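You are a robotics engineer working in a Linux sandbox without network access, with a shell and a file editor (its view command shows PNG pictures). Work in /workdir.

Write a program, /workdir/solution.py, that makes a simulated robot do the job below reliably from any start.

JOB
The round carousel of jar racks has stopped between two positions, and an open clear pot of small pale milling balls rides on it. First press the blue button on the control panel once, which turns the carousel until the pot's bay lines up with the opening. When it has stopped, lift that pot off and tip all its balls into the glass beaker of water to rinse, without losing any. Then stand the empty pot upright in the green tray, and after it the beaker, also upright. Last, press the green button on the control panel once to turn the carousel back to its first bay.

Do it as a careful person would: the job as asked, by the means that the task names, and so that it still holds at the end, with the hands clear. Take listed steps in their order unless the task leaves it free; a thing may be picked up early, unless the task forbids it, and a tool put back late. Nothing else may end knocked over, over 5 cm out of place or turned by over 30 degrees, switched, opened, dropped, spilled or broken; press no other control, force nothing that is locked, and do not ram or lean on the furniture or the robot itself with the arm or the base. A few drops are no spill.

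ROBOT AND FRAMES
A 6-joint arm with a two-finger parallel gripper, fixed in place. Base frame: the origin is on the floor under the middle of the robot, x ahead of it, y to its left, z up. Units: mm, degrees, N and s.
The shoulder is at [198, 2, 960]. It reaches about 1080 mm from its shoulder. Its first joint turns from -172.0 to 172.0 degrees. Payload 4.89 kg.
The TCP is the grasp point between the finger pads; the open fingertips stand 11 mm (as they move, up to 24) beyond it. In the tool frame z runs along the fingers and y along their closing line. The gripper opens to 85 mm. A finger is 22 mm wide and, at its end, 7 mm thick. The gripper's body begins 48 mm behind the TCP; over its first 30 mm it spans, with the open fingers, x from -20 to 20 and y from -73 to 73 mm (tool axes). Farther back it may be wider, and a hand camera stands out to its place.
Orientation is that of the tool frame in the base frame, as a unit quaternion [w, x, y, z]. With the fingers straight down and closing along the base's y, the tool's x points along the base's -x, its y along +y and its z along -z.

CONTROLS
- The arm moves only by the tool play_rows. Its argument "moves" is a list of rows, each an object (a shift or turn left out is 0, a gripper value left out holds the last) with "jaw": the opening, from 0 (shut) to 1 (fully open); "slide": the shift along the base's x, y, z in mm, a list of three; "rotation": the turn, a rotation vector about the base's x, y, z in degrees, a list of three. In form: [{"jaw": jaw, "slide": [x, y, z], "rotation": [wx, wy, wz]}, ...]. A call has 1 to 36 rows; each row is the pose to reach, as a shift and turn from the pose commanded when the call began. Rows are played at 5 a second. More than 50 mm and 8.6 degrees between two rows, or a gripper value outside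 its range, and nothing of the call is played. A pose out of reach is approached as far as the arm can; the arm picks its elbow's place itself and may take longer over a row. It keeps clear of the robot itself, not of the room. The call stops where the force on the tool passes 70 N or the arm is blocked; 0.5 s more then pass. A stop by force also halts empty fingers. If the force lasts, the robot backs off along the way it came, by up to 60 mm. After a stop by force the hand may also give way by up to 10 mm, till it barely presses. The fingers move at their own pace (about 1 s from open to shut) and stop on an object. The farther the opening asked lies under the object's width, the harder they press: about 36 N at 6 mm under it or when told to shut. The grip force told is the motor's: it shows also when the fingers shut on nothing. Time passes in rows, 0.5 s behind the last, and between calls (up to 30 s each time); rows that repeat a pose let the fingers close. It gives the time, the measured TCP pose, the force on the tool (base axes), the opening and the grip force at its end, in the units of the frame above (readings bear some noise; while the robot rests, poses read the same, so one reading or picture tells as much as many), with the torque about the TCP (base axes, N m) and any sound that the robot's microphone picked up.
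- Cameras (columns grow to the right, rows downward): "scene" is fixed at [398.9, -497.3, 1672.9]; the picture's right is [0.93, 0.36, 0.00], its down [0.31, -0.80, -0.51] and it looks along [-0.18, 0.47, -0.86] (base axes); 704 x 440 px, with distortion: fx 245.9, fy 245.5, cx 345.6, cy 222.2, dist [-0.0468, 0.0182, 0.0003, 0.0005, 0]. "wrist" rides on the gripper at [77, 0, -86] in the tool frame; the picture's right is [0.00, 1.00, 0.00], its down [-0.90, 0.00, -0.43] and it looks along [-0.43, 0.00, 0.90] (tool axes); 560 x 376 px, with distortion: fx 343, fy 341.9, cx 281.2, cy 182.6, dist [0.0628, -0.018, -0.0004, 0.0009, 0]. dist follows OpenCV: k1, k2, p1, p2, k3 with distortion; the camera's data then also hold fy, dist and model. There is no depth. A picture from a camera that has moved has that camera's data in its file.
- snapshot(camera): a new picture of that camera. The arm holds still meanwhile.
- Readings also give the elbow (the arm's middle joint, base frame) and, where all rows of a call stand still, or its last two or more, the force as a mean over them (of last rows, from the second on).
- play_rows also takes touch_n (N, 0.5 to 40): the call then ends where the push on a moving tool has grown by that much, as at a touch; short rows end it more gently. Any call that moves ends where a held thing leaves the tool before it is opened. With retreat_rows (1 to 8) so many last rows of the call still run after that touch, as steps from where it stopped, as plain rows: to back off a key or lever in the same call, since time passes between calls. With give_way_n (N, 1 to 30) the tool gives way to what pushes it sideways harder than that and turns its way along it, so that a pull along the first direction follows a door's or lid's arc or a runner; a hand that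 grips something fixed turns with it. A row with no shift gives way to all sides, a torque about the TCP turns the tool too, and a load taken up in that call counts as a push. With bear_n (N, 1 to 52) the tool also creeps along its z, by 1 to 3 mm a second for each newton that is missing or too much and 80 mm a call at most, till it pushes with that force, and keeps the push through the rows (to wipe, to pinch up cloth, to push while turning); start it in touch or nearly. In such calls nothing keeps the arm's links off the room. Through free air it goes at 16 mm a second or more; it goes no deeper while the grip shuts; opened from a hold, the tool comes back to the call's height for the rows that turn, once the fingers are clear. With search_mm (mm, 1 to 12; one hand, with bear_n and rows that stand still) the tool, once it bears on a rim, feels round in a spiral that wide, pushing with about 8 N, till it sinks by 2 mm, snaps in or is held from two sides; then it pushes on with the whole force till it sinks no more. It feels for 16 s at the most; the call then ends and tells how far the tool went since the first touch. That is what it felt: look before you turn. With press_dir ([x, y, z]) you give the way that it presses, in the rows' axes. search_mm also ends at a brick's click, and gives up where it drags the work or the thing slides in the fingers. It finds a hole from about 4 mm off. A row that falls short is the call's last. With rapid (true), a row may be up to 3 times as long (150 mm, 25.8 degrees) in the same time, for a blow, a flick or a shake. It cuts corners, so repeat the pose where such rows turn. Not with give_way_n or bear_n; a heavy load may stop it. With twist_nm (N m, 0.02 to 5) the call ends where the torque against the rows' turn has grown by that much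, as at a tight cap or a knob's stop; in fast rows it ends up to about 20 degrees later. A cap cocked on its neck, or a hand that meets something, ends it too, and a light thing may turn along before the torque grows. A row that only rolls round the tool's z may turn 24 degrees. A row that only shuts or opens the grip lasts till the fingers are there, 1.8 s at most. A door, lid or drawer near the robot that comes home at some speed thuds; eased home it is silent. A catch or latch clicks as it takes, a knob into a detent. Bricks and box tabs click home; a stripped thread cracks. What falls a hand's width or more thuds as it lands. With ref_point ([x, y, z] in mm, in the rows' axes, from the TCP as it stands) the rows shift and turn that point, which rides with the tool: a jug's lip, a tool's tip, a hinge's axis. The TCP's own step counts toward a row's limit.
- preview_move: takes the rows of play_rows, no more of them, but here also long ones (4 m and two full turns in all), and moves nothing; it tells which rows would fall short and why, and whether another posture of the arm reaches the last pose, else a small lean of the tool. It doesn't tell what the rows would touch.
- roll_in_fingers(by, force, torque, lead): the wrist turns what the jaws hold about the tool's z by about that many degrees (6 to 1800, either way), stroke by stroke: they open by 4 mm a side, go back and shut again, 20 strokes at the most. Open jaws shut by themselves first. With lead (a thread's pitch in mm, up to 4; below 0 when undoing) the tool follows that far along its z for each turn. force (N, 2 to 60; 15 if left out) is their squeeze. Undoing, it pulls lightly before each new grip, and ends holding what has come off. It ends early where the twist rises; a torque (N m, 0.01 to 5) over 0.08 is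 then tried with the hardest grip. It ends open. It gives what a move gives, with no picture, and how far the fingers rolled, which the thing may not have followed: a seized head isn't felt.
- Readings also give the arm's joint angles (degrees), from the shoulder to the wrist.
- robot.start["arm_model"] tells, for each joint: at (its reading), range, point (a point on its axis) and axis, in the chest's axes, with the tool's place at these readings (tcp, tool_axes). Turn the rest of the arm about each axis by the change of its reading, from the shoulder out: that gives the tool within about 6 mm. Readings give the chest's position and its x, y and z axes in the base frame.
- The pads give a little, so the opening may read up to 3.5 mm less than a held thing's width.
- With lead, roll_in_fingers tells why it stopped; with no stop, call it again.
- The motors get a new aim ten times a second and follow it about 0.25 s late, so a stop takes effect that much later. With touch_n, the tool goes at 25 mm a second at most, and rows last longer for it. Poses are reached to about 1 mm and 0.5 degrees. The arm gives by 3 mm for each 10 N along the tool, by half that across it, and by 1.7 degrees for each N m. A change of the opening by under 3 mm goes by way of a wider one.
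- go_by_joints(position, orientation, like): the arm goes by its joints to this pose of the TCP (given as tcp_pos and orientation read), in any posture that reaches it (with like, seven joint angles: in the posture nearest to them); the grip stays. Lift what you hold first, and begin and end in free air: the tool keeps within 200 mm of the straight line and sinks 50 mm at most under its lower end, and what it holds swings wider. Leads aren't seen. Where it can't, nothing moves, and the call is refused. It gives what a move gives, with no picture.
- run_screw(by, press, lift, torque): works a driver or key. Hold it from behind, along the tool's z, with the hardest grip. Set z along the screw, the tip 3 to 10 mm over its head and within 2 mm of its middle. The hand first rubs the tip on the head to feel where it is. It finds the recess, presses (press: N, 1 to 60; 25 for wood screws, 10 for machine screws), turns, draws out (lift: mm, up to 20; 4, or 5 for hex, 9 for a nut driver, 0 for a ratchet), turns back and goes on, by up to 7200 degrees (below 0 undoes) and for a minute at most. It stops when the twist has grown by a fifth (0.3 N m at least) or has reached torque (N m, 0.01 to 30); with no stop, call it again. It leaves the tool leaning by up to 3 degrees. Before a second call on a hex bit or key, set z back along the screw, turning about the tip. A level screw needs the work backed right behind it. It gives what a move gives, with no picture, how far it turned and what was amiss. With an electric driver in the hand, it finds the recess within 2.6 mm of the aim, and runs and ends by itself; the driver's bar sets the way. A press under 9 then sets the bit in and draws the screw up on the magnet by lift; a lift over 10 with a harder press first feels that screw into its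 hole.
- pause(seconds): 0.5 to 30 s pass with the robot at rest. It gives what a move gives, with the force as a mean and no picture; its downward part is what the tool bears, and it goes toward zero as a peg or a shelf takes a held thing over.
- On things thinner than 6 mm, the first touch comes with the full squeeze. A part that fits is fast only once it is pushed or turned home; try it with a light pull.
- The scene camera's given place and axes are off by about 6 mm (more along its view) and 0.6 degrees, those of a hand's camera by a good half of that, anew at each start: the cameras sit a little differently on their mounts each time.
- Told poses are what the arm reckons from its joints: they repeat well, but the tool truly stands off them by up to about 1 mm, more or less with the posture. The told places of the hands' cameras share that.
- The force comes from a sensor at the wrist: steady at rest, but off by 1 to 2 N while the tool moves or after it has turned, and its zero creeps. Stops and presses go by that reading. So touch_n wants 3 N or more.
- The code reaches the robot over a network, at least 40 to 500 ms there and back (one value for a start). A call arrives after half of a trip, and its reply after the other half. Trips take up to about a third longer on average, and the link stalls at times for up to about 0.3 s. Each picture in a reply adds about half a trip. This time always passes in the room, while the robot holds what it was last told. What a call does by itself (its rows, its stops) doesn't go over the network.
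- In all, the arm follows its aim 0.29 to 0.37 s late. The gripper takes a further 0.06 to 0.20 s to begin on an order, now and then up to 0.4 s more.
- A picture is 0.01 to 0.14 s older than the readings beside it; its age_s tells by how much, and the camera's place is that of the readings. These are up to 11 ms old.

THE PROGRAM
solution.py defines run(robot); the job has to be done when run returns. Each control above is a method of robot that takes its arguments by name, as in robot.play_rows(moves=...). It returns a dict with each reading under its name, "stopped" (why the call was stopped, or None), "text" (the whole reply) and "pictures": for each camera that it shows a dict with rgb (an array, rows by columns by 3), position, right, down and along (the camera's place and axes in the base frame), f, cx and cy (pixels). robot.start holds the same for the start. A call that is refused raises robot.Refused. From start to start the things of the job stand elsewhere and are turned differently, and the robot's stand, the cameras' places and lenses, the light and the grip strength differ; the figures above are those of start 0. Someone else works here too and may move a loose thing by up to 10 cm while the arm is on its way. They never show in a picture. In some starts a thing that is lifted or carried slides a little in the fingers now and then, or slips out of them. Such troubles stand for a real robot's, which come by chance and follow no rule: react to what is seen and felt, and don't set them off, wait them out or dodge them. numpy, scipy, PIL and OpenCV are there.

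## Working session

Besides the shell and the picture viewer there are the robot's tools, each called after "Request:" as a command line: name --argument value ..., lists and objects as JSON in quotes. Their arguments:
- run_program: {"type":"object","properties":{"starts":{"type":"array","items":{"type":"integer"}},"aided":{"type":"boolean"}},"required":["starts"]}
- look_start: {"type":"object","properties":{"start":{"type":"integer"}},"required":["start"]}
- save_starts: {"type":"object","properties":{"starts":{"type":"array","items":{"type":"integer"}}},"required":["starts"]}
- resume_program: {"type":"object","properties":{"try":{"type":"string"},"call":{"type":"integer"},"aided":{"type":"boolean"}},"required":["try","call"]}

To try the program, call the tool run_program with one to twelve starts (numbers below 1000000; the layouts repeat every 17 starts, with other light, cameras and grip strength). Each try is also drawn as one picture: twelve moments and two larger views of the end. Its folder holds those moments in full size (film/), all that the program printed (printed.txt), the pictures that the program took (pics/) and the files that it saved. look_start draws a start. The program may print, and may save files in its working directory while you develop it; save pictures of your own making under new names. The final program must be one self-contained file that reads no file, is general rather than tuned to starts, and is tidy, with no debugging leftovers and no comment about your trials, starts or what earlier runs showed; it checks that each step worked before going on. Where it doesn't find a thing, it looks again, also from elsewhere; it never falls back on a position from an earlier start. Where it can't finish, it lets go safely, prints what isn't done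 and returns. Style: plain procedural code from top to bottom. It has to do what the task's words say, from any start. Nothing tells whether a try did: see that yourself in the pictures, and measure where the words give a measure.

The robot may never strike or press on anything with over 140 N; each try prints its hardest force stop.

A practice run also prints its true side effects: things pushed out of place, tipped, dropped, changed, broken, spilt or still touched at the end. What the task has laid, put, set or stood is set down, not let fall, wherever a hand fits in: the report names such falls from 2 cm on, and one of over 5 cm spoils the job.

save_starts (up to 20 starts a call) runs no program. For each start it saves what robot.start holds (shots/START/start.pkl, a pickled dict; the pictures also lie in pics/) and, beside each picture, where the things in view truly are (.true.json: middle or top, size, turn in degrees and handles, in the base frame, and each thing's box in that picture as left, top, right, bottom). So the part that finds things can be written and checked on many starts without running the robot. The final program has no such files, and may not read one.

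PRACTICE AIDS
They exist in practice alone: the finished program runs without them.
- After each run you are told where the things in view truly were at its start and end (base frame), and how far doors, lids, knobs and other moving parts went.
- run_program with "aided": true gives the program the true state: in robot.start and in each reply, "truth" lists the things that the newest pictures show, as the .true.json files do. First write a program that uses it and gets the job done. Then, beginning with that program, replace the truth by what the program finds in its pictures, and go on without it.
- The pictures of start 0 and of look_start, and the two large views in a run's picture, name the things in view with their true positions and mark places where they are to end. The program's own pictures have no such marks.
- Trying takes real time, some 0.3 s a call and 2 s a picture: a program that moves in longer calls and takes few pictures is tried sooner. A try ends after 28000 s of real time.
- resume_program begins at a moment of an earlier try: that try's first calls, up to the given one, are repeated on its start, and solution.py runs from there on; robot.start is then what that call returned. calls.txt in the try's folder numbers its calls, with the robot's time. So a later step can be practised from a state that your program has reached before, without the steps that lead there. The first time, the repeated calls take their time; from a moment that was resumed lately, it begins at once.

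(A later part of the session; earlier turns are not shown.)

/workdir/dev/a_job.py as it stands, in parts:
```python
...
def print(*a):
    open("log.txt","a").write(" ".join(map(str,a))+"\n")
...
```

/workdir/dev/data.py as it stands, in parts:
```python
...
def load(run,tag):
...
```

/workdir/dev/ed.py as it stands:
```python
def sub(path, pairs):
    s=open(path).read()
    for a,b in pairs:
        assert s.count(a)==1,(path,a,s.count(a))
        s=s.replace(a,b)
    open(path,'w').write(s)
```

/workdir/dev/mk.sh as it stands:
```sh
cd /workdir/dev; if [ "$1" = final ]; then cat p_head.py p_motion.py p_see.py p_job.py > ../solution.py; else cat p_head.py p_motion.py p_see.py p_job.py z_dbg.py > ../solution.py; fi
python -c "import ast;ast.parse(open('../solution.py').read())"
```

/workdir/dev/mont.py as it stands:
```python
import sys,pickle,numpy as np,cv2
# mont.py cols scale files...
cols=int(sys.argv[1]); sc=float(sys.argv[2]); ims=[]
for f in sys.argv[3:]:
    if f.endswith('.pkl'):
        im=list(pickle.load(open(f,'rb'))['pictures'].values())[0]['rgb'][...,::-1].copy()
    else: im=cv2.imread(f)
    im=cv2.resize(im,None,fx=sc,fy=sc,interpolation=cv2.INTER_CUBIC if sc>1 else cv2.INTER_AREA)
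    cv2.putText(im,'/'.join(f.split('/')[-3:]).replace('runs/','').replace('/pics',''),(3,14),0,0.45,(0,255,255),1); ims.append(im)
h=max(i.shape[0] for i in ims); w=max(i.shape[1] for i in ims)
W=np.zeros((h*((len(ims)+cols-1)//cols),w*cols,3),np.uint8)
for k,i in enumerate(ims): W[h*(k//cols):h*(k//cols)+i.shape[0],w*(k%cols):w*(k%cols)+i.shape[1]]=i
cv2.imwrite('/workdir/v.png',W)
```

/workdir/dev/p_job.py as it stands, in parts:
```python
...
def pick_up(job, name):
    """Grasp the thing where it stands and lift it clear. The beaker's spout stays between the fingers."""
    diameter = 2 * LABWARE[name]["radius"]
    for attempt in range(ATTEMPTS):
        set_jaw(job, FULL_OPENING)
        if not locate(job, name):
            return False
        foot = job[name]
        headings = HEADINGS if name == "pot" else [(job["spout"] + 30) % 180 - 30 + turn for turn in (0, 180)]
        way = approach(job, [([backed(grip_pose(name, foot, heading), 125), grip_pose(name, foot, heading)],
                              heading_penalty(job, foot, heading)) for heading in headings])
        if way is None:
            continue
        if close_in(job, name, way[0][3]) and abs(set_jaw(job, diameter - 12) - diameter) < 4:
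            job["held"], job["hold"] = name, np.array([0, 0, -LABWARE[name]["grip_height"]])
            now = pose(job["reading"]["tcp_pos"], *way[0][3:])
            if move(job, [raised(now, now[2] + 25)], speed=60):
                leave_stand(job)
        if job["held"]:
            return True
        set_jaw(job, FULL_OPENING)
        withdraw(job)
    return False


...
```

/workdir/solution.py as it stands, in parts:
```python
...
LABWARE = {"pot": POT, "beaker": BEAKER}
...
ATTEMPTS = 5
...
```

```bash
cd /workdir; grep -E "spot beaker|STALE beaker|tip_pot|locate \['beaker|balls|STOP" runs/021_start9/log.txt | cut -c1-170; echo; grep -E "spot beaker|STALE beaker|tip_pot|locate \['beaker|balls|STOP" runs/021_start2/log.txt | cut -c1-170
```

```text
  #1 spot beaker False None score 0.49 shift None reach 400.0 0 
  > locate ['beaker'] t 9.8
    #2 spot beaker True [348.8, -176.6, 854.0] score 0.95 shift None reach 350.0 300 
STALE beaker [-4.1, 94.9, 0.0]
  STOP t 32.1 [574.2, -574.6, 1021.5, 0.2, 29.6] w 0.0 F [-4.0, 0.2, -0.5] click stopped in row 11: the force on the tool changed by as much as was asked; the commanded p
> tip_pot [] t 79.5
  #14 spot beaker False [344.8, -81.7, 854.0] score 0.47 shift 0.0 reach 130.0 300 ('hold', [-0.5, -0.6, -33.0])
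< tip_pot False  w 46.3
> locate ['beaker'] t 86.1
  #15 spot beaker True [349.9, -174.9, 850.0] score 0.98 shift 93.3 reach 130.0 290 ('hold', [0.5, -0.6, -32.5])
> tip_pot [] t 90.0
  #16 spot beaker True [349.5, -174.8, 850.0] score 0.97 shift 0.4 reach 130.0 290 ('hold', [0.5, -0.6, -32.5])
  #17 spot beaker True [349.6, -174.9, 850.0] score 0.96 shift 0.2 reach 130.0 300 ('hold', [0.5, -0.6, -32.5])
  #18 spot beaker True [348.6, -175.8, 850.0] score 0.88 shift 1.4 reach 130.0 300 ('hold', [0.0, -0.6, -32.0])
  #19 balls 0
< tip_pot True  w 46.3
  STOP t 144.9 [526.4, -202.8, 890.0, 210.0, 45.0] w 46.3 F [0.0, -0.4, 1.0]  stopped in row 20: the force on the tool changed by as much as was asked; the commanded pose
  > locate ['beaker'] t 152.6
    #24 spot beaker True [351.9, -174.9, 850.0] score 0.99 shift 3.4 reach 130.0 160 
  STALE beaker [88.5, -34.6, 0.0]
  #25 spot beaker False [440.3, -209.5, 850.0] score 0.47 shift 0.0 reach 130.0 160 
  > locate ['beaker'] t 166.1
    #26 spot beaker False [440.3, -209.5, 850.0] score 0.41 shift 0.0 reach 130.0 160 
    #27 spot beaker True [352.2, -174.8, 850.0] score 0.73 shift 94.7 reach 130.0 280 
  #28 spot beaker True [350.2, -174.8, 850.0] score 0.90 shift 2.0 reach 130.0 300 
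  #29 spot beaker True [350.6, -174.8, 850.0] score 0.94 shift 0.4 reach 130.0 300 
  STOP t 192.7 [350.1, -174.3, 986.8, 100.3, 90.0] w 58.4 F [0.0, 0.0, -1.0]  None
  > locate ['beaker'] t 199.2
    #30 spot beaker True [344.7, -179.2, 850.0] score 0.92 shift 7.3 reach 130.0 290 
  #31 spot beaker True [345.9, -178.2, 850.0] score 0.92 shift 1.6 reach 130.0 290 
  #32 spot beaker True [346.1, -178.3, 850.0] score 0.91 shift 0.2 reach 130.0 290 
  STOP t 242.3 [609.4, -158.5, 948.6, 120.3, 90.3] w 70.4 F [-0.1, 0.3, -2.0]  stopped in row 8: the force on the tool changed by as much as was asked; the commanded pose
  #37 spot beaker True [610.8, -157.5, 854.0] score 0.75 shift 1.9 reach 60 40 
  STOP t 265.4 [574.5, -629.1, 1022.0, 0.3, 30.1] w 0.0 F [-3.3, 0.7, -0.2] click stopped in row 12: the force on the tool changed by as much as was asked; the commanded 

  #1 spot beaker True [394.2, -387.3, 850.0] score 0.95 shift None reach 400.0 20 
STALE beaker [-33.4, -88.9, 0.0]
  STOP t 20.7 [624.4, -524.8, 1020.3, 0.1, 29.9] w 0.0 F [-3.7, 0.3, 0.3] click stopped in row 11: the force on the tool changed by as much as was asked; the commanded po
> tip_pot [] t 56.9
  #13 spot beaker True [393.9, -389.9, 850.0] score 0.97 shift 92.5 reach 130.0 60 ('hold', [1.5, 0.0, -33.0])
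< tip_pot False  w 47.1
> locate ['beaker'] t 62.7
  #14 spot beaker True [393.3, -389.0, 850.0] score 0.96 shift 1.1 reach 130.0 50 ('hold', [1.5, 0.0, -33.0])
> tip_pot [] t 65.2
  #15 spot beaker True [394.5, -388.8, 850.0] score 0.93 shift 1.1 reach 130.0 20 ('hold', [1.5, 0.0, -33.0])
  #16 spot beaker True [395.4, -388.3, 850.0] score 0.96 shift 1.0 reach 130.0 20 ('hold', [1.5, 0.6, -33.5])
  #17 spot beaker True [395.2, -388.7, 850.0] score 1.00 shift 0.4 reach 130.0 340 ('hold', [2.0, 0.0, -33.5])
  #18 balls 0
< tip_pot True  w 47.1
  STOP t 105.7 [425.4, -150.0, 887.5, 120.2, 44.8] w 47.1 F [0.1, -0.2, 0.7]  stopped in row 20: the force on the tool changed by as much as was asked; the commanded pose
  > locate ['beaker'] t 111.5
    #23 spot beaker True [394.2, -390.4, 850.0] score 0.93 shift 1.9 reach 130.0 20 
  STALE beaker [-74.5, -59.0, 0.0]
  #24 spot beaker False [319.7, -449.4, 850.0] score 0.62 shift 0.0 reach 130.0 20 
  > locate ['beaker'] t 122.7
    #25 spot beaker False [319.7, -449.4, 850.0] score 0.23 shift 0.0 reach 130.0 20 
    #26 spot beaker False [319.7, -449.4, 850.0] score 0.52 shift 0.0 reach 130.0 20 
    #27 spot beaker False [319.7, -449.4, 850.0] score 0.20 shift 0.0 reach 130.0 20 
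    #28 spot beaker False [319.7, -449.4, 850.0] score 0.29 shift 0.0 reach 130.0 20 
    #29 spot beaker False [319.7, -449.4, 850.0] score 0.07 shift 0.0 reach 130.0 20 
    #30 spot beaker True [394.3, -389.2, 850.0] score 0.99 shift 95.8 reach 130.0 60 
  #31 spot beaker True [394.6, -388.4, 850.0] score 0.97 shift 0.9 reach 130.0 20 
  #32 spot beaker True [394.9, -388.5, 850.0] score 0.98 shift 0.4 reach 130.0 30 
  STOP t 175.0 [384.5, -56.5, 926.1, 14.9, 90.1] w 69.6 F [0.1, 0.1, -2.1]  stopped in row 19: the force on the tool changed by as much as was asked; the commanded pose n
  #40 spot beaker True [384.3, -55.1, 854.0] score 0.88 shift 0.9 reach 60 80 
  STOP t 191.4 [624.4, -579.6, 1020.1, 0.4, 30.1] w 0.0 F [-3.2, 0.4, -0.3] click stopped in row 12: the force on the tool changed by as much as was asked; the commanded 
```

```bash
cd /workdir/dev; python - <<'E'
from ed import sub
sub('p_job.py',[
('''    diameter = 2 * LABWARE[name]["radius"]
    for attempt in range(ATTEMPTS):
''','''    diameter = 2 * LABWARE[name]["radius"]
    for _ in range(ATTEMPTS):
'''),
])
E
sh mk.sh final; cd ..; wc -l solution.py; tail -30 solution.py; grep -nE "open\(|pickle|truth|_log|print" solution.py; md5sum solution.py
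```

```text
964 solution.py
    now = pose_now(job)
    move(job, [raised(now, max(now[2], CLEAR_Z))], speed=80)


def carry_out(job, step, *arguments):
    try:
        return step(job, *arguments)
    except job["robot"].Refused as refusal:
        print("The robot refused a call:", refusal)
        return False


def run(robot):
    job = {"robot": robot, "reading": robot.start, "heading": 180.0, "held": None, "hold": np.zeros(3),
           "mount_error": np.zeros(3), "mount_score": 0.0,
           "blue": None, "green": None, "tray": None, "pot": None, "beaker": None, "spout": 0}
    steps = [
        ("finding the panel, the tray and the beaker", survey, ()),
        ("turning the carousel with the blue button", press_button, ("blue",)),
        ("tipping the balls into the beaker", rinse_balls, ()),
        ("standing the pot in the tray", stand_in_tray, ("pot",)),
        ("standing the beaker in the tray", stand_in_tray, ("beaker",)),
        ("turning the carousel back with the green button", press_button, ("green",)),
    ]
    for index, (_, step, arguments) in enumerate(steps):
        if not carry_out(job, step, *arguments):
            print("Not done: " + "; ".join(text for text, _, _ in steps[index:]) + ".")
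            carry_out(job, let_go)
            return
    print("Done.")
943:        print("The robot refused a call:", refusal)
961:            print("Not done: " + "; ".join(text for text, _, _ in steps[index:]) + ".")
964:    print("Done.")
4f1a9991ecfbde4910a3674256d7e842  solution.py
```

Request:
run_program --starts '[66,67,68,69,70,71,72,73,74,75,76,77]'

```text
start 66: the program ran to its end; ended at 143 s after 85 calls; force stops 0; side effects: none; picture: runs/022_start66/film.png
truly, at the start (base frame, mm): back button middle [652.0, -525.0, 1018.0], slid to -0.0 (shut 0.0, open 4.0); ball pot middle [861.0, -1.0, 913.0], turned -50.0 degrees; lab beaker middle [316.0, -274.0, 897.0], turned -51.0 degrees; jar tray top [603.0, -301.0, 854.0], turned 20.0 degrees; next button middle [652.0, -580.0, 1018.0], slid to -0.0 (shut 0.0, open 4.0)
truly, at the end (base frame, mm): back button middle [652.0, -525.0, 1018.0], slid to -0.0 (shut 0.0, open 4.0); ball pot middle [653.0, -284.0, 884.0], turned -165.0 degrees; lab beaker middle [561.0, -316.0, 901.0], turned -76.0 degrees; jar tray top [603.0, -301.0, 854.0], turned 20.0 degrees; next button middle [652.0, -580.0, 1018.0], slid to -0.0 (shut 0.0, open 4.0); cell light switch middle [647.0, -635.0, 1016.0], turned to 90.0 degrees (shut 0.0, open 90.0); emergency stop button middle [630.0, -690.0, 1093.0], slid to 0.0 (shut 0.0, open 8.0); cell power switch middle [648.0, -690.0, 1016.0], turned to 90.0 degrees (shut 0.0, open 90.0); crucible middle [583.0, -645.0, 872.0], turned -90.0 degrees; crucible middle [583.0, -690.0, 872.0], turned -53.0 degrees; firing tray middle [585.0, -670.0, 857.0], turned -92.0 degrees; jar tray middle [603.0, -301.0, 864.0], turned 20.0 degrees; jar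 mixer middle [545.0, -895.0, 900.0], turned -90.0 degrees
truly, parts that move: back button slides from 0 (shut) to 4 (open) mm: -0 at the start, -0 to 3.3 on the way, -0 at the end; next button slides from 0 (shut) to 4 (open) mm: -0 at the start, -0 to 3.5 on the way, -0 at the end; emergency stop button slides from 0 (shut) to 8 (open) mm: 0 at the start, 0 to 0 on the way, 0 at the end; cell light switch turns from 0 (shut) to 90 (open) degrees: 90 at the start, 90 to 90 on the way, 90 at the end; cell power switch turns from 0 (shut) to 90 (open) degrees: 90 at the start, 90 to 90 on the way, 90 at the end
Done.

start 67: the program ran to its end; ended at 166 s after 100 calls; force stops 0; side effects: none; picture: runs/022_start67/film.png
truly, at the start (base frame, mm): back button middle [602.0, -475.0, 1018.0], slid to -0.0 (shut 0.0, open 4.0); ball pot middle [829.0, 54.0, 913.0], turned -8.0 degrees; lab beaker middle [345.0, -499.0, 897.0], turned 92.0 degrees; jar tray top [619.0, -274.0, 854.0], turned -78.0 degrees; next button middle [602.0, -530.0, 1018.0], slid to -0.0 (shut 0.0, open 4.0)
truly, at the end (base frame, mm): back button middle [602.0, -475.0, 1018.0], slid to -0.0 (shut 0.0, open 4.0); ball pot middle [609.0, -224.0, 884.0], turned 74.0 degrees; lab beaker middle [629.0, -314.0, 901.0], turned -147.0 degrees; jar tray top [619.0, -274.0, 854.0], turned -78.0 degrees; next button middle [602.0, -530.0, 1018.0], slid to -0.0 (shut 0.0, open 4.0); cell light switch middle [597.0, -585.0, 1016.0], turned to 90.0 degrees (shut 0.0, open 90.0); emergency stop button middle [580.0, -640.0, 1093.0], slid to 0.0 (shut 0.0, open 8.0); cell power switch middle [598.0, -640.0, 1016.0], turned to 90.0 degrees (shut 0.0, open 90.0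); crucible middle [533.0, -595.0, 872.0], turned -90.0 degrees; crucible middle [533.0, -640.0, 872.0], turned -53.0 degrees; firing tray middle [535.0, -620.0, 857.0], turned -92.0 degrees; jar tray middle [619.0, -274.0, 864.0], turned -78.0 degrees; mixer hood middle [500.0, -845.0, 977.0], turned to -0.0 degrees (shut 0.0, open 80.0); mixer cup middle [500.0, -845.0, 940.0], turned to -0.0 degrees (shut 0.0, open 360.0); jar mixer middle [495.0, -845.0, 900.0], turned -90.0 degrees; mixer start button middle [384.0, -853.0, 890.0], slid to -0.0 (shut 0.0, open 4.0)
truly, parts that move: back button slides from 0 (shut) to 4 (open) mm: -0 at the start, -0 to 3 on the way, -0 at the end; next button slides from 0 (shut) to 4 (open) mm: -0 at the start, -0 to 3.1 on the way, -0 at the end; emergency stop button slides from 0 (shut) to 8 (open) mm: 0 at the start, 0 to 0 on the way, 0 at the end; cell light switch turns from 0 (shut) to 90 (open) degrees: 90 at the start, 90 to 90 on the way, 90 at the end; cell power switch turns from 0 (shut) to 90 (open) degrees: 90 at the start, 90 to 90 on the way, 90 at the end; mixer hood turns from 0 (shut) to 80 (open) degrees: -0 at the start, -0 to -0 on the way, -0 at the end; mixer cup turns from 0 (shut) to 360 (open) degrees: -0 at the start, -0 to -0 on the way, -0 at the end; mixer start button slides from 0 (shut) to 4 (open) mm: -0 at the start, -0 to -0 on the way, -0 at the end
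Done.

start 68: the program ran to its end; ended at 157 s after 86 calls; force stops 0; side effects: none; picture: runs/022_start68/film.png
truly, at the start (base frame, mm): back button middle [652.0, -475.0, 1018.0], slid to -0.0 (shut 0.0, open 4.0); ball pot middle [860.0, 67.0, 913.0], turned 49.0 degrees; lab beaker middle [492.0, -366.0, 897.0], turned -101.0 degrees; jar tray top [425.0, -145.0, 854.0], turned -35.0 degrees; next button middle [652.0, -530.0, 1018.0], slid to -0.0 (shut 0.0, open 4.0); jar lid middle [591.0, 75.0, 901.0], turned -50.0 degrees; jar lid middle [591.0, 155.0, 901.0], turned -90.0 degrees; ethanol pump middle [645.0, 350.0, 1046.0], slid to -0.0 (shut 0.0, open 20.0); sample jar middle [591.0, 75.0, 878.0], turned -50.0 degrees; slurry jar middle [591.0, 155.0, 878.0], turned -90.0 degrees; transfer rack middle [610.0, 115.0, 858.0], turned -90.0 degrees
truly, at the end (base frame, mm): back button middle [652.0, -475.0, 1018.0], slid to -0.0 (shut 0.0, open 4.0); ball pot middle [465.0, -174.0, 884.0], turned -104.0 degrees; lab beaker middle [390.0, -118.0, 901.0], turned -121.0 degrees; jar tray top [425.0, -145.0, 854.0], turned -35.0 degrees; next button middle [652.0, -530.0, 1018.0], slid to -0.0 (shut 0.0, open 4.0); cell light switch middle [647.0, -585.0, 1016.0], turned to 90.0 degrees (shut 0.0, open 90.0); emergency stop button middle [630.0, -640.0, 1093.0], slid to 0.0 (shut 0.0, open 8.0); cell power switch middle [648.0, -640.0, 1016.0], turned to 90.0 degrees (shut 0.0, open 90.0); crucible middle [583.0, -595.0, 872.0], turned -90.0 degrees; crucible middle [583.0, -640.0, 872.0], turned -53.0 degrees; firing tray middle [585.0, -620.0, 857.0], turned -92.0 degrees; jar tray middle [425.0, -145.0, 864.0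], turned -35.0 degrees; jar mixer middle [545.0, -845.0, 900.0], turned -90.0 degrees
truly, parts that move: back button slides from 0 (shut) to 4 (open) mm: -0 at the start, -0 to 3.3 on the way, -0 at the end; next button slides from 0 (shut) to 4 (open) mm: -0 at the start, -0 to 3.4 on the way, -0 at the end; ethanol pump slides from 0 (shut) to 20 (open) mm: -0 at the start, -0 to -0 on the way, -0 at the end; cell light switch turns from 0 (shut) to 90 (open) degrees: 90 at the start, 90 to 90 on the way, 90 at the end; emergency stop button slides from 0 (shut) to 8 (open) mm: 0 at the start, 0 to 0 on the way, 0 at the end; cell power switch turns from 0 (shut) to 90 (open) degrees: 90 at the start, 90 to 90 on the way, 90 at the end; mixer hood turns from 0 (shut) to 80 (open) degrees: -0 at the start, -0 to -0 on the way, -0 at the end
Done.

start 69: the program ran to its end; ended at 144 s after 85 calls; force stops 0; side effects: none; picture: runs/022_start69/film.png
truly, at the start (base frame, mm): back button middle [652.0, -575.0, 1018.0], slid to -0.0 (shut 0.0, open 4.0); ball pot middle [860.0, -66.0, 913.0], turned 172.0 degrees; lab beaker middle [504.0, -590.0, 897.0], turned 129.0 degrees; jar tray top [448.0, -381.0, 854.0], turned 123.0 degrees; next button middle [652.0, -630.0, 1018.0], slid to -0.0 (shut 0.0, open 4.0)
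truly, at the end (base frame, mm): back button middle [652.0, -575.0, 1018.0], slid to -0.0 (shut 0.0, open 4.0); ball pot middle [419.0, -338.0, 884.0], turned -32.0 degrees; lab beaker middle [477.0, -416.0, 901.0], turned -151.0 degrees; jar tray top [448.0, -381.0, 854.0], turned 123.0 degrees; next button middle [652.0, -630.0, 1018.0], slid to -0.0 (shut 0.0, open 4.0); cell light switch middle [647.0, -685.0, 1016.0], turned to 90.0 degrees (shut 0.0, open 90.0); emergency stop button middle [630.0, -740.0, 1093.0], slid to 0.0 (shut 0.0, open 8.0); cell power switch middle [648.0, -740.0, 1016.0], turned to 90.0 degrees (shut 0.0, open 90.0); crucible middle [583.0, -695.0, 872.0], turned -90.0 degrees; crucible middle [583.0, -740.0, 872.0], turned -53.0 degrees; firing tray middle [585.0, -720.0, 857.0], turned -92.0 degrees; jar tray middle [448.0, -381.0, 864.0], turned 123.0 degrees; jar mixer middle [545.0, -945.0, 900.0], turned -90.0 degrees
truly, parts that move: back button slides from 0 (shut) to 4 (open) mm: -0 at the start, -0 to 3.2 on the way, -0 at the end; next button slides from 0 (shut) to 4 (open) mm: -0 at the start, -0 to 3 on the way, -0 at the end; cell light switch turns from 0 (shut) to 90 (open) degrees: 90 at the start, 90 to 90 on the way, 90 at the end; emergency stop button slides from 0 (shut) to 8 (open) mm: 0 at the start, 0 to 0 on the way, 0 at the end; cell power switch turns from 0 (shut) to 90 (open) degrees: 90 at the start, 90 to 90 on the way, 90 at the end; mixer hood turns from 0 (shut) to 80 (open) degrees: -0 at the start, -0 to -0 on the way, -0 at the end; mixer time dial turns from 0 (shut) to 90 (open) degrees: 0 at the start, 0 to 0 on the way, 0 at the end; mixer start button slides from 0 (shut) to 4 (open) mm: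 -0 at the start, -0 to -0 on the way, -0 at the end
Done.

start 70: the program ran to its end; ended at 157 s after 85 calls; force stops 0; side effects: none; picture: runs/022_start70/film.png
truly, at the start (base frame, mm): back button middle [652.0, -525.0, 1018.0], slid to -0.0 (shut 0.0, open 4.0); ball pot middle [848.0, -3.0, 913.0], turned 166.0 degrees; lab beaker middle [398.0, -388.0, 897.0], turned -157.0 degrees; jar tray top [404.0, -99.0, 854.0], turned -67.0 degrees; next button middle [652.0, -580.0, 1018.0], slid to -0.0 (shut 0.0, open 4.0); jar tray middle [404.0, -99.0, 864.0], turned -67.0 degrees; jar lid middle [591.0, 25.0, 901.0], turned -50.0 degrees
truly, at the end (base frame, mm): back button middle [652.0, -525.0, 1018.0], slid to -0.0 (shut 0.0, open 4.0); ball pot middle [425.0, -148.0, 884.0], turned -23.0 degrees; lab beaker middle [385.0, -55.0, 901.0], turned -158.0 degrees; jar tray top [404.0, -99.0, 854.0], turned -67.0 degrees; next button middle [652.0, -580.0, 1018.0], slid to -0.0 (shut 0.0, open 4.0); cell light switch middle [647.0, -635.0, 1016.0], turned to 90.0 degrees (shut 0.0, open 90.0); emergency stop button middle [630.0, -690.0, 1093.0], slid to 0.0 (shut 0.0, open 8.0); cell power switch middle [648.0, -690.0, 1016.0], turned to 90.0 degrees (shut 0.0, open 90.0); crucible middle [583.0, -645.0, 872.0], turned -90.0 degrees; crucible middle [583.0, -690.0, 872.0], turned -53.0 degrees; firing tray middle [585.0, -670.0, 857.0], turned -92.0 degrees; jar mixer middle [545.0, -895.0, 900.0], turned -90.0 degrees
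truly, parts that move: back button slides from 0 (shut) to 4 (open) mm: -0 at the start, -0 to 3.2 on the way, -0 at the end; next button slides from 0 (shut) to 4 (open) mm: -0 at the start, -0 to 3.3 on the way, -0 at the end; cell light switch turns from 0 (shut) to 90 (open) degrees: 90 at the start, 90 to 90 on the way, 90 at the end; emergency stop button slides from 0 (shut) to 8 (open) mm: 0 at the start, 0 to 0 on the way, 0 at the end; cell power switch turns from 0 (shut) to 90 (open) degrees: 90 at the start, 90 to 90 on the way, 90 at the end; mixer hood turns from 0 (shut) to 80 (open) degrees: -0 at the start, -0 to -0 on the way, -0 at the end
Done.

start 71: the program ran to its end; ended at 161 s after 85 calls; force stops 0; side effects: none; picture: runs/022_start71/film.png
truly, at the start (base frame, mm): back button middle [602.0, -575.0, 1018.0], slid to -0.0 (shut 0.0, open 4.0); ball pot middle [811.0, -51.0, 913.0], turned -50.0 degrees; lab beaker middle [320.0, -468.0, 897.0], turned -33.0 degrees; jar tray top [552.0, -321.0, 854.0], turned 73.0 degrees; next button middle [602.0, -630.0, 1018.0], slid to -0.0 (shut 0.0, open 4.0); jar lid middle [541.0, -25.0, 901.0], turned -50.0 degrees; jar lid middle [541.0, 55.0, 901.0], turned -90.0 degrees; sample jar middle [541.0, -25.0, 878.0], turned -50.0 degrees; slurry jar middle [541.0, 55.0, 878.0], turned -90.0 degrees; transfer rack middle [560.0, 15.0, 858.0], turned -90.0 degrees
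truly, at the end (base frame, mm): back button middle [602.0, -575.0, 1018.0], slid to -0.0 (shut 0.0, open 4.0); ball pot middle [537.0, -372.0, 884.0], turned 75.0 degrees; lab beaker middle [563.0, -279.0, 901.0], turned -18.0 degrees; jar tray top [552.0, -321.0, 854.0], turned 73.0 degrees; next button middle [602.0, -630.0, 1018.0], slid to -0.0 (shut 0.0, open 4.0); cell light switch middle [597.0, -685.0, 1016.0], turned to 90.0 degrees (shut 0.0, open 90.0); emergency stop button middle [580.0, -740.0, 1093.0], slid to 0.0 (shut 0.0, open 8.0); cell power switch middle [598.0, -740.0, 1016.0], turned to 90.0 degrees (shut 0.0, open 90.0); crucible middle [533.0, -695.0, 872.0], turned -90.0 degrees; crucible middle [533.0, -740.0, 872.0], turned -53.0 degrees; firing tray middle [535.0, -720.0, 857.0], turned -92.0 degrees; jar tray middle [552.0, -321.0, 864.0], turned 73.0 degrees; mixer hood middle [500.0, -945.0, 977.0], turned to -0.0 degrees (shut 0.0, open 80.0); mixer cup middle [500.0, -945.0, 940.0], turned to -0.0 degrees (shut 0.0, open 360.0); jar mixer middle [495.0, -945.0, 900.0], turned -90.0 degrees; mixer start button middle [384.0, -953.0, 890.0], slid to -0.0 (shut 0.0, open 4.0)
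truly, parts that move: back button slides from 0 (shut) to 4 (open) mm: -0 at the start, -0 to 3.1 on the way, -0 at the end; next button slides from 0 (shut) to 4 (open) mm: -0 at the start, -0 to 3.1 on the way, -0 at the end; cell light switch turns from 0 (shut) to 90 (open) degrees: 90 at the start, 90 to 90 on the way, 90 at the end; emergency stop button slides from 0 (shut) to 8 (open) mm: 0 at the start, 0 to 0 on the way, 0 at the end; cell power switch turns from 0 (shut) to 90 (open) degrees: 90 at the start, 90 to 90 on the way, 90 at the end; mixer hood turns from 0 (shut) to 80 (open) degrees: -0 at the start, -0 to -0 on the way, -0 at the end; mixer cup turns from 0 (shut) to 360 (open) degrees: -0 at the start, -0 to -0 on the way, -0 at the end; mixer start button slides from 0 (shut) to 4 (open) mm: -0 at the start, -0 to -0 on the way, -0 at the end
Done.

start 72: the program ran to its end; ended at 160 s after 85 calls; force stops 0; side effects: none; picture: runs/022_start72/film.png
truly, at the start (base frame, mm): back button middle [652.0, -525.0, 1018.0], slid to -0.0 (shut 0.0, open 4.0); ball pot middle [874.0, -12.0, 913.0], turned -58.0 degrees; lab beaker middle [434.0, -422.0, 897.0], turned 77.0 degrees; jar tray top [453.0, -161.0, 854.0], turned -140.0 degrees; next button middle [652.0, -580.0, 1018.0], slid to -0.0 (shut 0.0, open 4.0)
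truly, at the end (base frame, mm): back button middle [652.0, -525.0, 1018.0], slid to -0.0 (shut 0.0, open 4.0); lab beaker middle [491.0, -132.0, 901.0], turned 142.0 degrees; jar tray top [453.0, -161.0, 854.0], turned -140.0 degrees; next button middle [652.0, -580.0, 1018.0], slid to -0.0 (shut 0.0, open 4.0); cell light switch middle [647.0, -635.0, 1016.0], turned to 90.0 degrees (shut 0.0, open 90.0); emergency stop button middle [630.0, -690.0, 1093.0], slid to 0.0 (shut 0.0, open 8.0); cell power switch middle [648.0, -690.0, 1016.0], turned to 90.0 degrees (shut 0.0, open 90.0); crucible middle [583.0, -645.0, 872.0], turned -90.0 degrees; crucible middle [583.0, -690.0, 872.0], turned -53.0 degrees; firing tray middle [585.0, -670.0, 857.0], turned -92.0 degrees; jar mixer middle [545.0, -895.0, 900.0], turned -90.0 degrees; jar tray middle [453.0, -161.0, 864.0], turned -140.0 degrees
truly, parts that move: back button slides from 0 (shut) to 4 (open) mm: -0 at the start, -0 to 3.3 on the way, -0 at the end; next button slides from 0 (shut) to 4 (open) mm: -0 at the start, -0 to 3.2 on the way, -0 at the end; cell light switch turns from 0 (shut) to 90 (open) degrees: 90 at the start, 90 to 90 on the way, 90 at the end; emergency stop button slides from 0 (shut) to 8 (open) mm: 0 at the start, 0 to 0 on the way, 0 at the end; cell power switch turns from 0 (shut) to 90 (open) degrees: 90 at the start, 90 to 90 on the way, 90 at the end; mixer hood turns from 0 (shut) to 80 (open) degrees: -0 at the start, -0 to -0 on the way, -0 at the end; right middle cabinet door turns from 0 (shut) to 108 (open) degrees: 0 at the start, 0 to 0 on the way, 0 at the end
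Done.

start 73: the program ran to its end; ended at 146 s after 85 calls; force stops 0; side effects: none; picture: runs/022_start73/film.png
truly, at the start (base frame, mm): back button middle [652.0, -525.0, 1018.0], slid to -0.0 (shut 0.0, open 4.0); ball pot middle [861.0, -1.0, 913.0], turned -50.0 degrees; lab beaker middle [325.0, -388.0, 897.0], turned 87.0 degrees; jar tray top [457.0, 12.0, 854.0], turned 106.0 degrees; next button middle [652.0, -580.0, 1018.0], slid to -0.0 (shut 0.0, open 4.0)
truly, at the end (base frame, mm): back button middle [652.0, -525.0, 1018.0], slid to -0.0 (shut 0.0, open 4.0); ball pot middle [471.0, -37.0, 884.0], turned 105.0 degrees; lab beaker middle [447.0, 57.0, 901.0], turned 151.0 degrees; jar tray top [457.0, 12.0, 854.0], turned 106.0 degrees; next button middle [652.0, -580.0, 1018.0], slid to -0.0 (shut 0.0, open 4.0); cell light switch middle [647.0, -635.0, 1016.0], turned to 90.0 degrees (shut 0.0, open 90.0); emergency stop button middle [630.0, -690.0, 1093.0], slid to 0.0 (shut 0.0, open 8.0); cell power switch middle [648.0, -690.0, 1016.0], turned to 90.0 degrees (shut 0.0, open 90.0); crucible middle [583.0, -645.0, 872.0], turned -90.0 degrees; crucible middle [583.0, -690.0, 872.0], turned -53.0 degrees; firing tray middle [585.0, -670.0, 857.0], turned -92.0 degrees; jar mixer middle [545.0, -895.0, 900.0], turned -90.0 degrees
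truly, parts that move: back button slides from 0 (shut) to 4 (open) mm: -0 at the start, -0 to 3.3 on the way, -0 at the end; next button slides from 0 (shut) to 4 (open) mm: -0 at the start, -0 to 3.1 on the way, -0 at the end; cell light switch turns from 0 (shut) to 90 (open) degrees: 90 at the start, 90 to 90 on the way, 90 at the end; emergency stop button slides from 0 (shut) to 8 (open) mm: 0 at the start, 0 to 0 on the way, 0 at the end; cell power switch turns from 0 (shut) to 90 (open) degrees: 90 at the start, 90 to 90 on the way, 90 at the end; mixer hood turns from 0 (shut) to 80 (open) degrees: -0 at the start, -0 to -0 on the way, -0 at the end; ethanol pump slides from 0 (shut) to 20 (open) mm: -0 at the start, -0 to -0 on the way, -0 at the end
Done.

start 74: the program ran to its end; ended at 177 s after 85 calls; force stops 0; side effects: none; picture: runs/022_start74/film.png
truly, at the start (base frame, mm): back button middle [702.0, -525.0, 1018.0], slid to -0.0 (shut 0.0, open 4.0); ball pot middle [906.0, -7.0, 913.0], turned -79.0 degrees; lab beaker middle [518.0, -424.0, 897.0], turned 66.0 degrees; jar tray top [678.0, -184.0, 854.0], turned 170.0 degrees; next button middle [702.0, -580.0, 1018.0], slid to -0.0 (shut 0.0, open 4.0)
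truly, at the end (base frame, mm): back button middle [702.0, -525.0, 1018.0], slid to -0.0 (shut 0.0, open 4.0); ball pot middle [629.0, -175.0, 884.0], turned -28.0 degrees; lab beaker middle [724.0, -191.0, 901.0], turned 151.0 degrees; jar tray top [678.0, -184.0, 854.0], turned 170.0 degrees; next button middle [702.0, -580.0, 1018.0], slid to -0.0 (shut 0.0, open 4.0); cell light switch middle [697.0, -635.0, 1016.0], turned to 90.0 degrees (shut 0.0, open 90.0); emergency stop button middle [680.0, -690.0, 1093.0], slid to 0.0 (shut 0.0, open 8.0); cell power switch middle [698.0, -690.0, 1016.0], turned to 90.0 degrees (shut 0.0, open 90.0); crucible middle [633.0, -645.0, 872.0], turned -90.0 degrees; crucible middle [633.0, -690.0, 872.0], turned -53.0 degrees; firing tray middle [635.0, -670.0, 857.0], turned -92.0 degrees; mixer hood middle [600.0, -895.0, 977.0], turned to -0.0 degrees (shut 0.0, open 80.0); mixer cup middle [600.0, -895.0, 940.0], turned to -0.0 degrees (shut 0.0, open 360.0); jar mixer middle [595.0, -895.0, 900.0], turned -90.0 degrees; mixer start button middle [484.0, -903.0, 890.0], slid to -0.0 (shut 0.0, open 4.0); jar tray middle [678.0, -184.0, 864.0], turned 170.0 degrees
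truly, parts that move: back button slides from 0 (shut) to 4 (open) mm: -0 at the start, -0 to 3.1 on the way, -0 at the end; next button slides from 0 (shut) to 4 (open) mm: -0 at the start, -0 to 3.1 on the way, -0 at the end; cell light switch turns from 0 (shut) to 90 (open) degrees: 90 at the start, 90 to 90 on the way, 90 at the end; emergency stop button slides from 0 (shut) to 8 (open) mm: 0 at the start, 0 to 0 on the way, 0 at the end; cell power switch turns from 0 (shut) to 90 (open) degrees: 90 at the start, 90 to 90 on the way, 90 at the end; mixer hood turns from 0 (shut) to 80 (open) degrees: -0 at the start, -0 to -0 on the way, -0 at the end; mixer cup turns from 0 (shut) to 360 (open) degrees: -0 at the start, -0 to -0 on the way, -0 at the end; mixer start button slides from 0 (shut) to 4 (open) mm: -0 at the start, -0 to -0 on the way, -0 at the end
Done.

start 75: the program ran to its end; ended at 142 s after 88 calls; force stops 0; side effects: none; picture: runs/022_start75/film.png
truly, at the start (base frame, mm): back button middle [652.0, -575.0, 1018.0], slid to -0.0 (shut 0.0, open 4.0); ball pot middle [856.0, -63.0, 913.0], turned 60.0 degrees; lab beaker middle [369.0, -210.0, 897.0], turned 90.0 degrees; jar tray top [527.0, -193.0, 854.0], turned -77.0 degrees; next button middle [652.0, -630.0, 1018.0], slid to -0.0 (shut 0.0, open 4.0)
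truly, at the end (base frame, mm): back button middle [652.0, -575.0, 1018.0], slid to -0.0 (shut 0.0, open 4.0); ball pot middle [537.0, -243.0, 884.0], turned -145.0 degrees; lab beaker middle [518.0, -152.0, 901.0], turned -164.0 degrees; jar tray top [527.0, -193.0, 854.0], turned -77.0 degrees; next button middle [652.0, -630.0, 1018.0], slid to -0.0 (shut 0.0, open 4.0); cell light switch middle [647.0, -685.0, 1016.0], turned to 90.0 degrees (shut 0.0, open 90.0); emergency stop button middle [630.0, -740.0, 1093.0], slid to 0.0 (shut 0.0, open 8.0); cell power switch middle [648.0, -740.0, 1016.0], turned to 90.0 degrees (shut 0.0, open 90.0); crucible middle [583.0, -695.0, 872.0], turned -90.0 degrees; crucible middle [583.0, -740.0, 872.0], turned -53.0 degrees; firing tray middle [585.0, -720.0, 857.0], turned -92.0 degrees; jar mixer middle [545.0, -945.0, 900.0], turned -90.0 degrees
truly, parts that move: back button slides from 0 (shut) to 4 (open) mm: -0 at the start, -0 to 3 on the way, -0 at the end; next button slides from 0 (shut) to 4 (open) mm: -0 at the start, -0 to 3.1 on the way, -0 at the end; cell light switch turns from 0 (shut) to 90 (open) degrees: 90 at the start, 90 to 90 on the way, 90 at the end; emergency stop button slides from 0 (shut) to 8 (open) mm: 0 at the start, 0 to 0 on the way, 0 at the end; cell power switch turns from 0 (shut) to 90 (open) degrees: 90 at the start, 90 to 90 on the way, 90 at the end
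Done.

start 76: the program ran to its end; ended at 138 s after 85 calls; force stops 0; side effects: none; picture: runs/022_start76/film.png
truly, at the start (base frame, mm): back button middle [602.0, -575.0, 1018.0], slid to -0.0 (shut 0.0, open 4.0); ball pot middle [825.0, -32.0, 913.0], turned -142.0 degrees; lab beaker middle [373.0, -518.0, 897.0], turned 157.0 degrees; jar tray top [356.0, -213.0, 854.0], turned -117.0 degrees; next button middle [602.0, -630.0, 1018.0], slid to -0.0 (shut 0.0, open 4.0); jar tray middle [356.0, -213.0, 864.0], turned -117.0 degrees; jar lid middle [757.0, -302.0, 934.0], turned -122.0 degrees; cell light switch middle [597.0, -685.0, 1016.0], turned to 90.0 degrees (shut 0.0, open 90.0); jar lid middle [783.0, -332.0, 934.0], turned -144.0 degrees; sample jar middle [757.0, -302.0, 911.0], turned -122.0 degrees
truly, at the end (base frame, mm): back button middle [602.0, -575.0, 1018.0], slid to -0.0 (shut 0.0, open 4.0); ball pot middle [331.0, -261.0, 884.0], turned -37.0 degrees; lab beaker middle [378.0, -173.0, 901.0], turned 159.0 degrees; jar tray top [356.0, -213.0, 854.0], turned -117.0 degrees; next button middle [602.0, -630.0, 1018.0], slid to -0.0 (shut 0.0, open 4.0); cell light switch middle [597.0, -685.0, 1016.0], turned to 90.0 degrees (shut 0.0, open 90.0); emergency stop button middle [580.0, -740.0, 1093.0], slid to 0.0 (shut 0.0, open 8.0); cell power switch middle [598.0, -740.0, 1016.0], turned to 90.0 degrees (shut 0.0, open 90.0); crucible middle [533.0, -695.0, 872.0], turned -90.0 degrees; crucible middle [533.0, -740.0, 872.0], turned -53.0 degrees; firing tray middle [535.0, -720.0, 857.0], turned -92.0 degrees; mixer hood middle [500.0, -945.0, 977.0], turned to -0.0 degrees (shut 0.0, open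 80.0); mixer cup middle [500.0, -945.0, 940.0], turned to -0.0 degrees (shut 0.0, open 360.0); jar mixer middle [495.0, -945.0, 900.0], turned -90.0 degrees; mixer start button middle [384.0, -953.0, 890.0], slid to -0.0 (shut 0.0, open 4.0); jar tray middle [356.0, -213.0, 864.0], turned -117.0 degrees
truly, parts that move: back button slides from 0 (shut) to 4 (open) mm: -0 at the start, -0 to 3.2 on the way, -0 at the end; next button slides from 0 (shut) to 4 (open) mm: -0 at the start, -0 to 3.2 on the way, -0 at the end; cell light switch turns from 0 (shut) to 90 (open) degrees: 90 at the start, 90 to 90 on the way, 90 at the end; emergency stop button slides from 0 (shut) to 8 (open) mm: 0 at the start, 0 to 0 on the way, 0 at the end; cell power switch turns from 0 (shut) to 90 (open) degrees: 90 at the start, 90 to 90 on the way, 90 at the end; mixer hood turns from 0 (shut) to 80 (open) degrees: -0 at the start, -0 to -0 on the way, -0 at the end; mixer cup turns from 0 (shut) to 360 (open) degrees: -0 at the start, -0 to -0 on the way, -0 at the end; mixer start button slides from 0 (shut) to 4 (open) mm: -0 at the start, -0 to -0 on the way, -0 at the end
Done.

start 77: the program ran to its end; ended at 159 s after 88 calls; force stops 0; side effects: none; picture: runs/022_start77/film.png
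truly, at the start (base frame, mm): back button middle [602.0, -575.0, 1018.0], slid to -0.0 (shut 0.0, open 4.0); ball pot middle [801.0, -64.0, 913.0], turned -2.0 degrees; lab beaker middle [350.0, -177.0, 897.0], turned 116.0 degrees; jar tray top [568.0, -180.0, 854.0], turned 29.0 degrees; next button middle [602.0, -630.0, 1018.0], slid to -0.0 (shut 0.0, open 4.0); jar tray middle [568.0, -180.0, 864.0], turned 29.0 degrees; jar lid middle [757.0, -302.0, 934.0], turned -122.0 degrees; jar lid middle [541.0, -25.0, 901.0], turned -50.0 degrees; jar lid middle [787.0, -277.0, 934.0], turned 106.0 degrees; sample jar middle [757.0, -302.0, 911.0], turned -122.0 degrees; jar lid middle [783.0, -332.0, 934.0], turned -144.0 degrees; sample jar middle [541.0, -25.0, 878.0], turned -50.0 degrees; sample jar middle [787.0, -277.0, 911.0], turned 106.0 degrees; jar lid middle [813.0, -308.0, 934.0], turned -177.0 degrees; jar lid middle [816.0, -252.0, 934.0], turned -146.0 degrees; sample jar middle [783.0, -332.0, 911.0], turned -144.0 degrees
truly, at the end (base frame, mm): back button middle [602.0, -575.0, 1018.0], slid to -0.0 (shut 0.0, open 4.0); ball pot middle [525.0, -206.0, 884.0], turned -102.0 degrees; lab beaker middle [610.0, -160.0, 901.0], turned 116.0 degrees; jar tray top [568.0, -180.0, 854.0], turned 29.0 degrees; next button middle [602.0, -630.0, 1018.0], slid to -0.0 (shut 0.0, open 4.0); cell light switch middle [597.0, -685.0, 1016.0], turned to 90.0 degrees (shut 0.0, open 90.0); emergency stop button middle [580.0, -740.0, 1093.0], slid to 0.0 (shut 0.0, open 8.0); cell power switch middle [598.0, -740.0, 1016.0], turned to 90.0 degrees (shut 0.0, open 90.0); crucible middle [533.0, -695.0, 872.0], turned -90.0 degrees; crucible middle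 [533.0, -740.0, 872.0], turned -53.0 degrees; firing tray middle [535.0, -720.0, 857.0], turned -92.0 degrees; mixer hood middle [500.0, -945.0, 977.0], turned to -0.0 degrees (shut 0.0, open 80.0); mixer cup middle [500.0, -945.0, 940.0], turned to -0.0 degrees (shut 0.0, open 360.0); jar mixer middle [495.0, -945.0, 900.0], turned -90.0 degrees
truly, parts that move: back button slides from 0 (shut) to 4 (open) mm: -0 at the start, -0 to 3.1 on the way, -0 at the end; next button slides from 0 (shut) to 4 (open) mm: -0 at the start, -0 to 3.2 on the way, -0 at the end; cell light switch turns from 0 (shut) to 90 (open) degrees: 90 at the start, 90 to 90 on the way, 90 at the end; emergency stop button slides from 0 (shut) to 8 (open) mm: 0 at the start, 0 to 0 on the way, 0 at the end; cell power switch turns from 0 (shut) to 90 (open) degrees: 90 at the start, 90 to 90 on the way, 90 at the end; mixer hood turns from 0 (shut) to 80 (open) degrees: -0 at the start, -0 to -0 on the way, -0 at the end; mixer cup turns from 0 (shut) to 360 (open) degrees: -0 at the start, -0 to -0 on the way, -0 at the end
Done.
```

```bash
cd /workdir; md5sum solution.py runs/022_start72/solution.py; ls runs/022_start72 runs/022_start72/pics | tr '\n' ' '; echo; cut -c1-200 runs/022_start67/calls.txt | sed -n 1,104p
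```

```text
4f1a9991ecfbde4910a3674256d7e842  solution.py
4f1a9991ecfbde4910a3674256d7e842  runs/022_start72/solution.py
runs/022_start72: calls.txt film film.png pics printed.txt solution.py  runs/022_start72/pics: 000_scene.json 000_scene.png 000_wrist.json 000_wrist.png 005_wrist.json 005_wrist.png 010_wrist.json 010_wrist.png 013_wrist.json 013_wrist.png 018_wrist.json 018_wrist.png 020_wrist.json 020_wrist.png 025_wrist.json 025_wrist.png 029_wrist.json 029_wrist.png 032_wrist.json 032_wrist.png 034_wrist.json 034_wrist.png 040_wrist.json 040_wrist.png 044_wrist.json 044_wrist.png 046_wrist.json 046_wrist.png 049_wrist.json 049_wrist.png 055_wrist.json 055_wrist.png 059_wrist.json 059_wrist.png 065_wrist.json 065_wrist.png 070_wrist.json 070_wrist.png 074_wrist.json 074_wrist.png 076_wrist.json 076_wrist.png 085_wrist.json 085_wrist.png 091_wrist.json 091_wrist.png 096_wrist.json 096_wrist.png 099_wrist.json 099_wrist.png 104_wrist.json 104_wrist.png 106_wrist.json 106_wrist.png 108_wrist.json 108_wrist.png 
1 1.1 s play_rows
2 4.9 s play_rows
3 8.8 s play_rows
4 8.9 s snapshot
5 11.8 s play_rows
6 11.9 s preview_move
7 14.3 s play_rows
8 14.4 s snapshot
9 16.2 s play_rows
10 16.3 s snapshot
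11 18.1 s play_rows
12 20.9 s play_rows
13 23.1 s play_rows
14 23.1 s snapshot
15 24.8 s pause
16 24.9 s snapshot
17 27.3 s play_rows
18 27.6 s preview_move
19 30.7 s play_rows
20 30.8 s snapshot
21 31.5 s preview_move
22 33.6 s play_rows
23 33.7 s snapshot
24 35.8 s play_rows
25 35.9 s snapshot
26 39.2 s play_rows
27 39.3 s snapshot
28 41.6 s play_rows
29 43.3 s play_rows
30 46.9 s play_rows
31 46.9 s snapshot
32 48.2 s preview_move
33 52.9 s play_rows
34 53.0 s snapshot
35 56.1 s play_rows
36 56.2 s snapshot
37 59.0 s play_rows
38 59.1 s snapshot
39 64.6 s play_rows
40 65.9 s pause
41 70.4 s play_rows
42 70.5 s snapshot
43 71.4 s preview_move
44 76.1 s play_rows
45 76.2 s snapshot
46 78.8 s play_rows
47 83.4 s play_rows
48 85.0 s play_rows
49 87.5 s play_rows
50 87.7 s snapshot
51 89.6 s play_rows
52 89.8 s preview_move
53 94.0 s play_rows
54 94.1 s snapshot
55 94.4 s preview_move
56 97.9 s play_rows
57 98.0 s snapshot
58 99.9 s play_rows
59 100.0 s snapshot
60 103.1 s play_rows
61 104.6 s play_rows
62 106.4 s play_rows
63 108.4 s play_rows
64 110.0 s play_rows
65 112.3 s play_rows
66 113.5 s play_rows
67 113.7 s preview_move
68 116.4 s play_rows
69 116.5 s snapshot
70 116.8 s preview_move
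71 118.9 s play_rows
72 119.0 s snapshot
73 120.9 s play_rows
74 121.0 s snapshot
75 124.3 s play_rows
76 125.8 s play_rows
77 127.6 s play_rows
78 129.1 s play_rows
79 129.4 s preview_move
80 133.8 s play_rows
81 133.8 s snapshot
82 135.7 s play_rows
83 140.5 s play_rows
84 142.1 s play_rows
85 144.4 s play_rows
86 144.5 s snapshot
87 147.0 s play_rows
88 147.1 s preview_move
89 153.5 s play_rows
90 153.6 s snapshot
91 155.6 s play_rows
92 155.7 s snapshot
93 157.5 s play_rows
94 160.3 s play_rows
95 162.5 s play_rows
96 162.6 s snapshot
97 164.2 s pause
98 164.3 s snapshot
99 166.0 s pause
100 166.1 s snapshot
```

View /workdir/runs/022_start72/film.png

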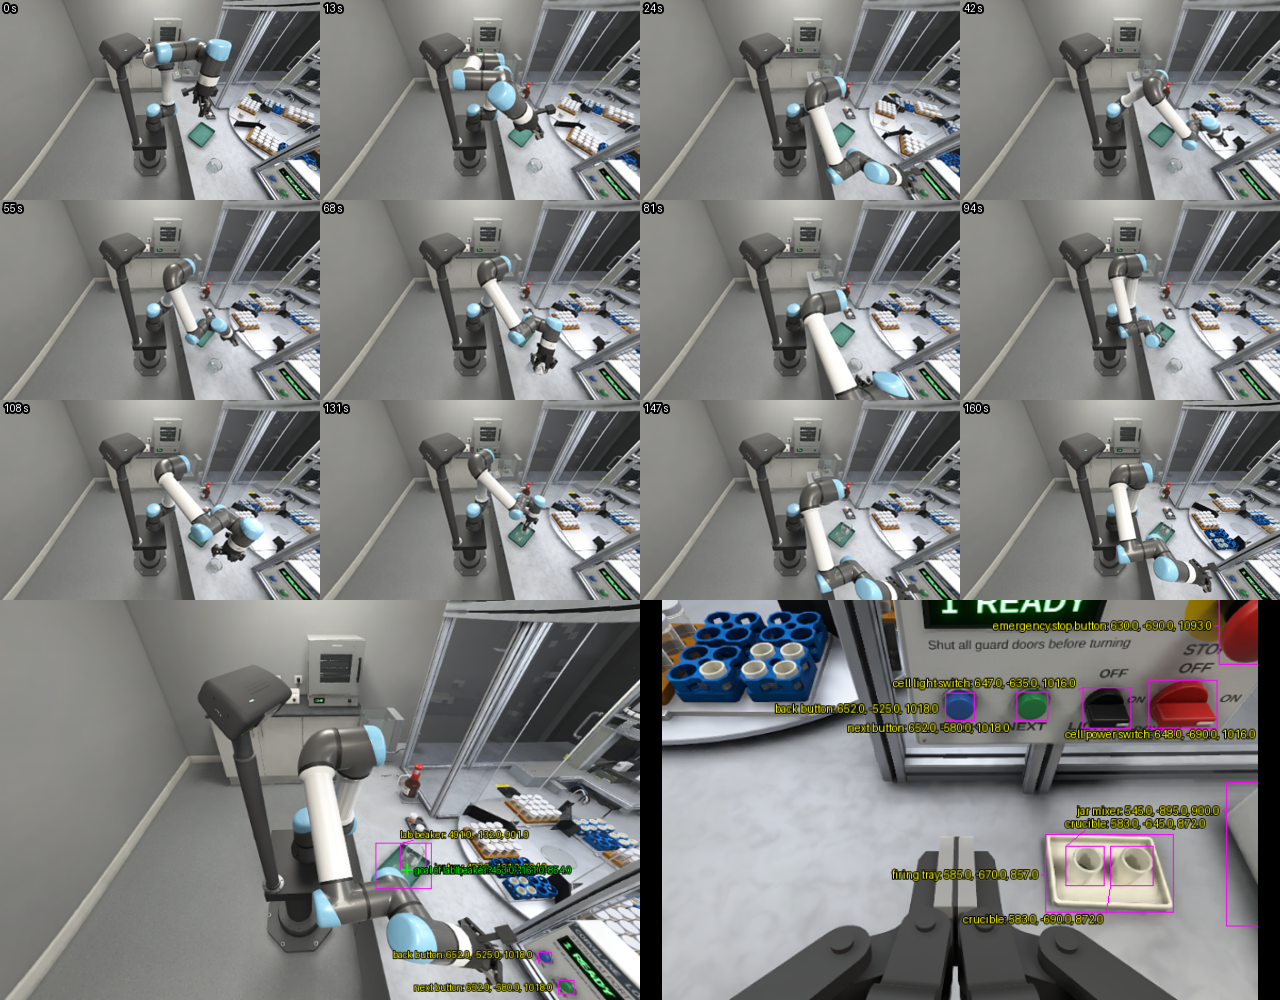

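```bash
cd /workdir; cat > dev/last_tray.py <<'E'
import sys,glob,json
for d in sys.argv[1:]:
    best=None
    for f in sorted(glob.glob(d+'/pics/*_wrist.json')):
        j=json.load(open(f)); a=j.get('along') or j.get('forward')
        if a[2]<-0.88 and abs(a[2]+0.903)<0.02: best=f
    print(best.replace('.json','.png'))
E
cat runs/022_start72/pics/091_wrist.json | head -c 600; echo; F=$(python dev/last_tray.py runs/022_start*); echo $F; python dev/mont.py 4 0.85 $F
```

```text
{"position": [433.1, -73.9, 1151.4], "right": [0.7082, 0.706, -0.0023], "down": [0.6371, -0.6376, 0.4332], "along": [0.3043, -0.3082, -0.9014], "f": 343.0, "cx": 281.2, "cy": 182.6, "fy": 341.9, "dist": [0.0628, -0.018, -0.0004, 0.0009, 0], "model": "radial", "age_s": 0.048}
runs/022_start66/pics/089_wrist.png runs/022_start67/pics/107_wrist.png runs/022_start68/pics/090_wrist.png runs/022_start69/pics/089_wrist.png runs/022_start70/pics/091_wrist.png runs/022_start71/pics/091_wrist.png runs/022_start72/pics/091_wrist.png runs/022_start73/pics/090_wrist.png runs/022_start74/pics/092_wrist.png runs/022_start75/pics/092_wrist.png runs/022_start76/pics/089_wrist.png runs/022_start77/pics/093_wrist.png
```

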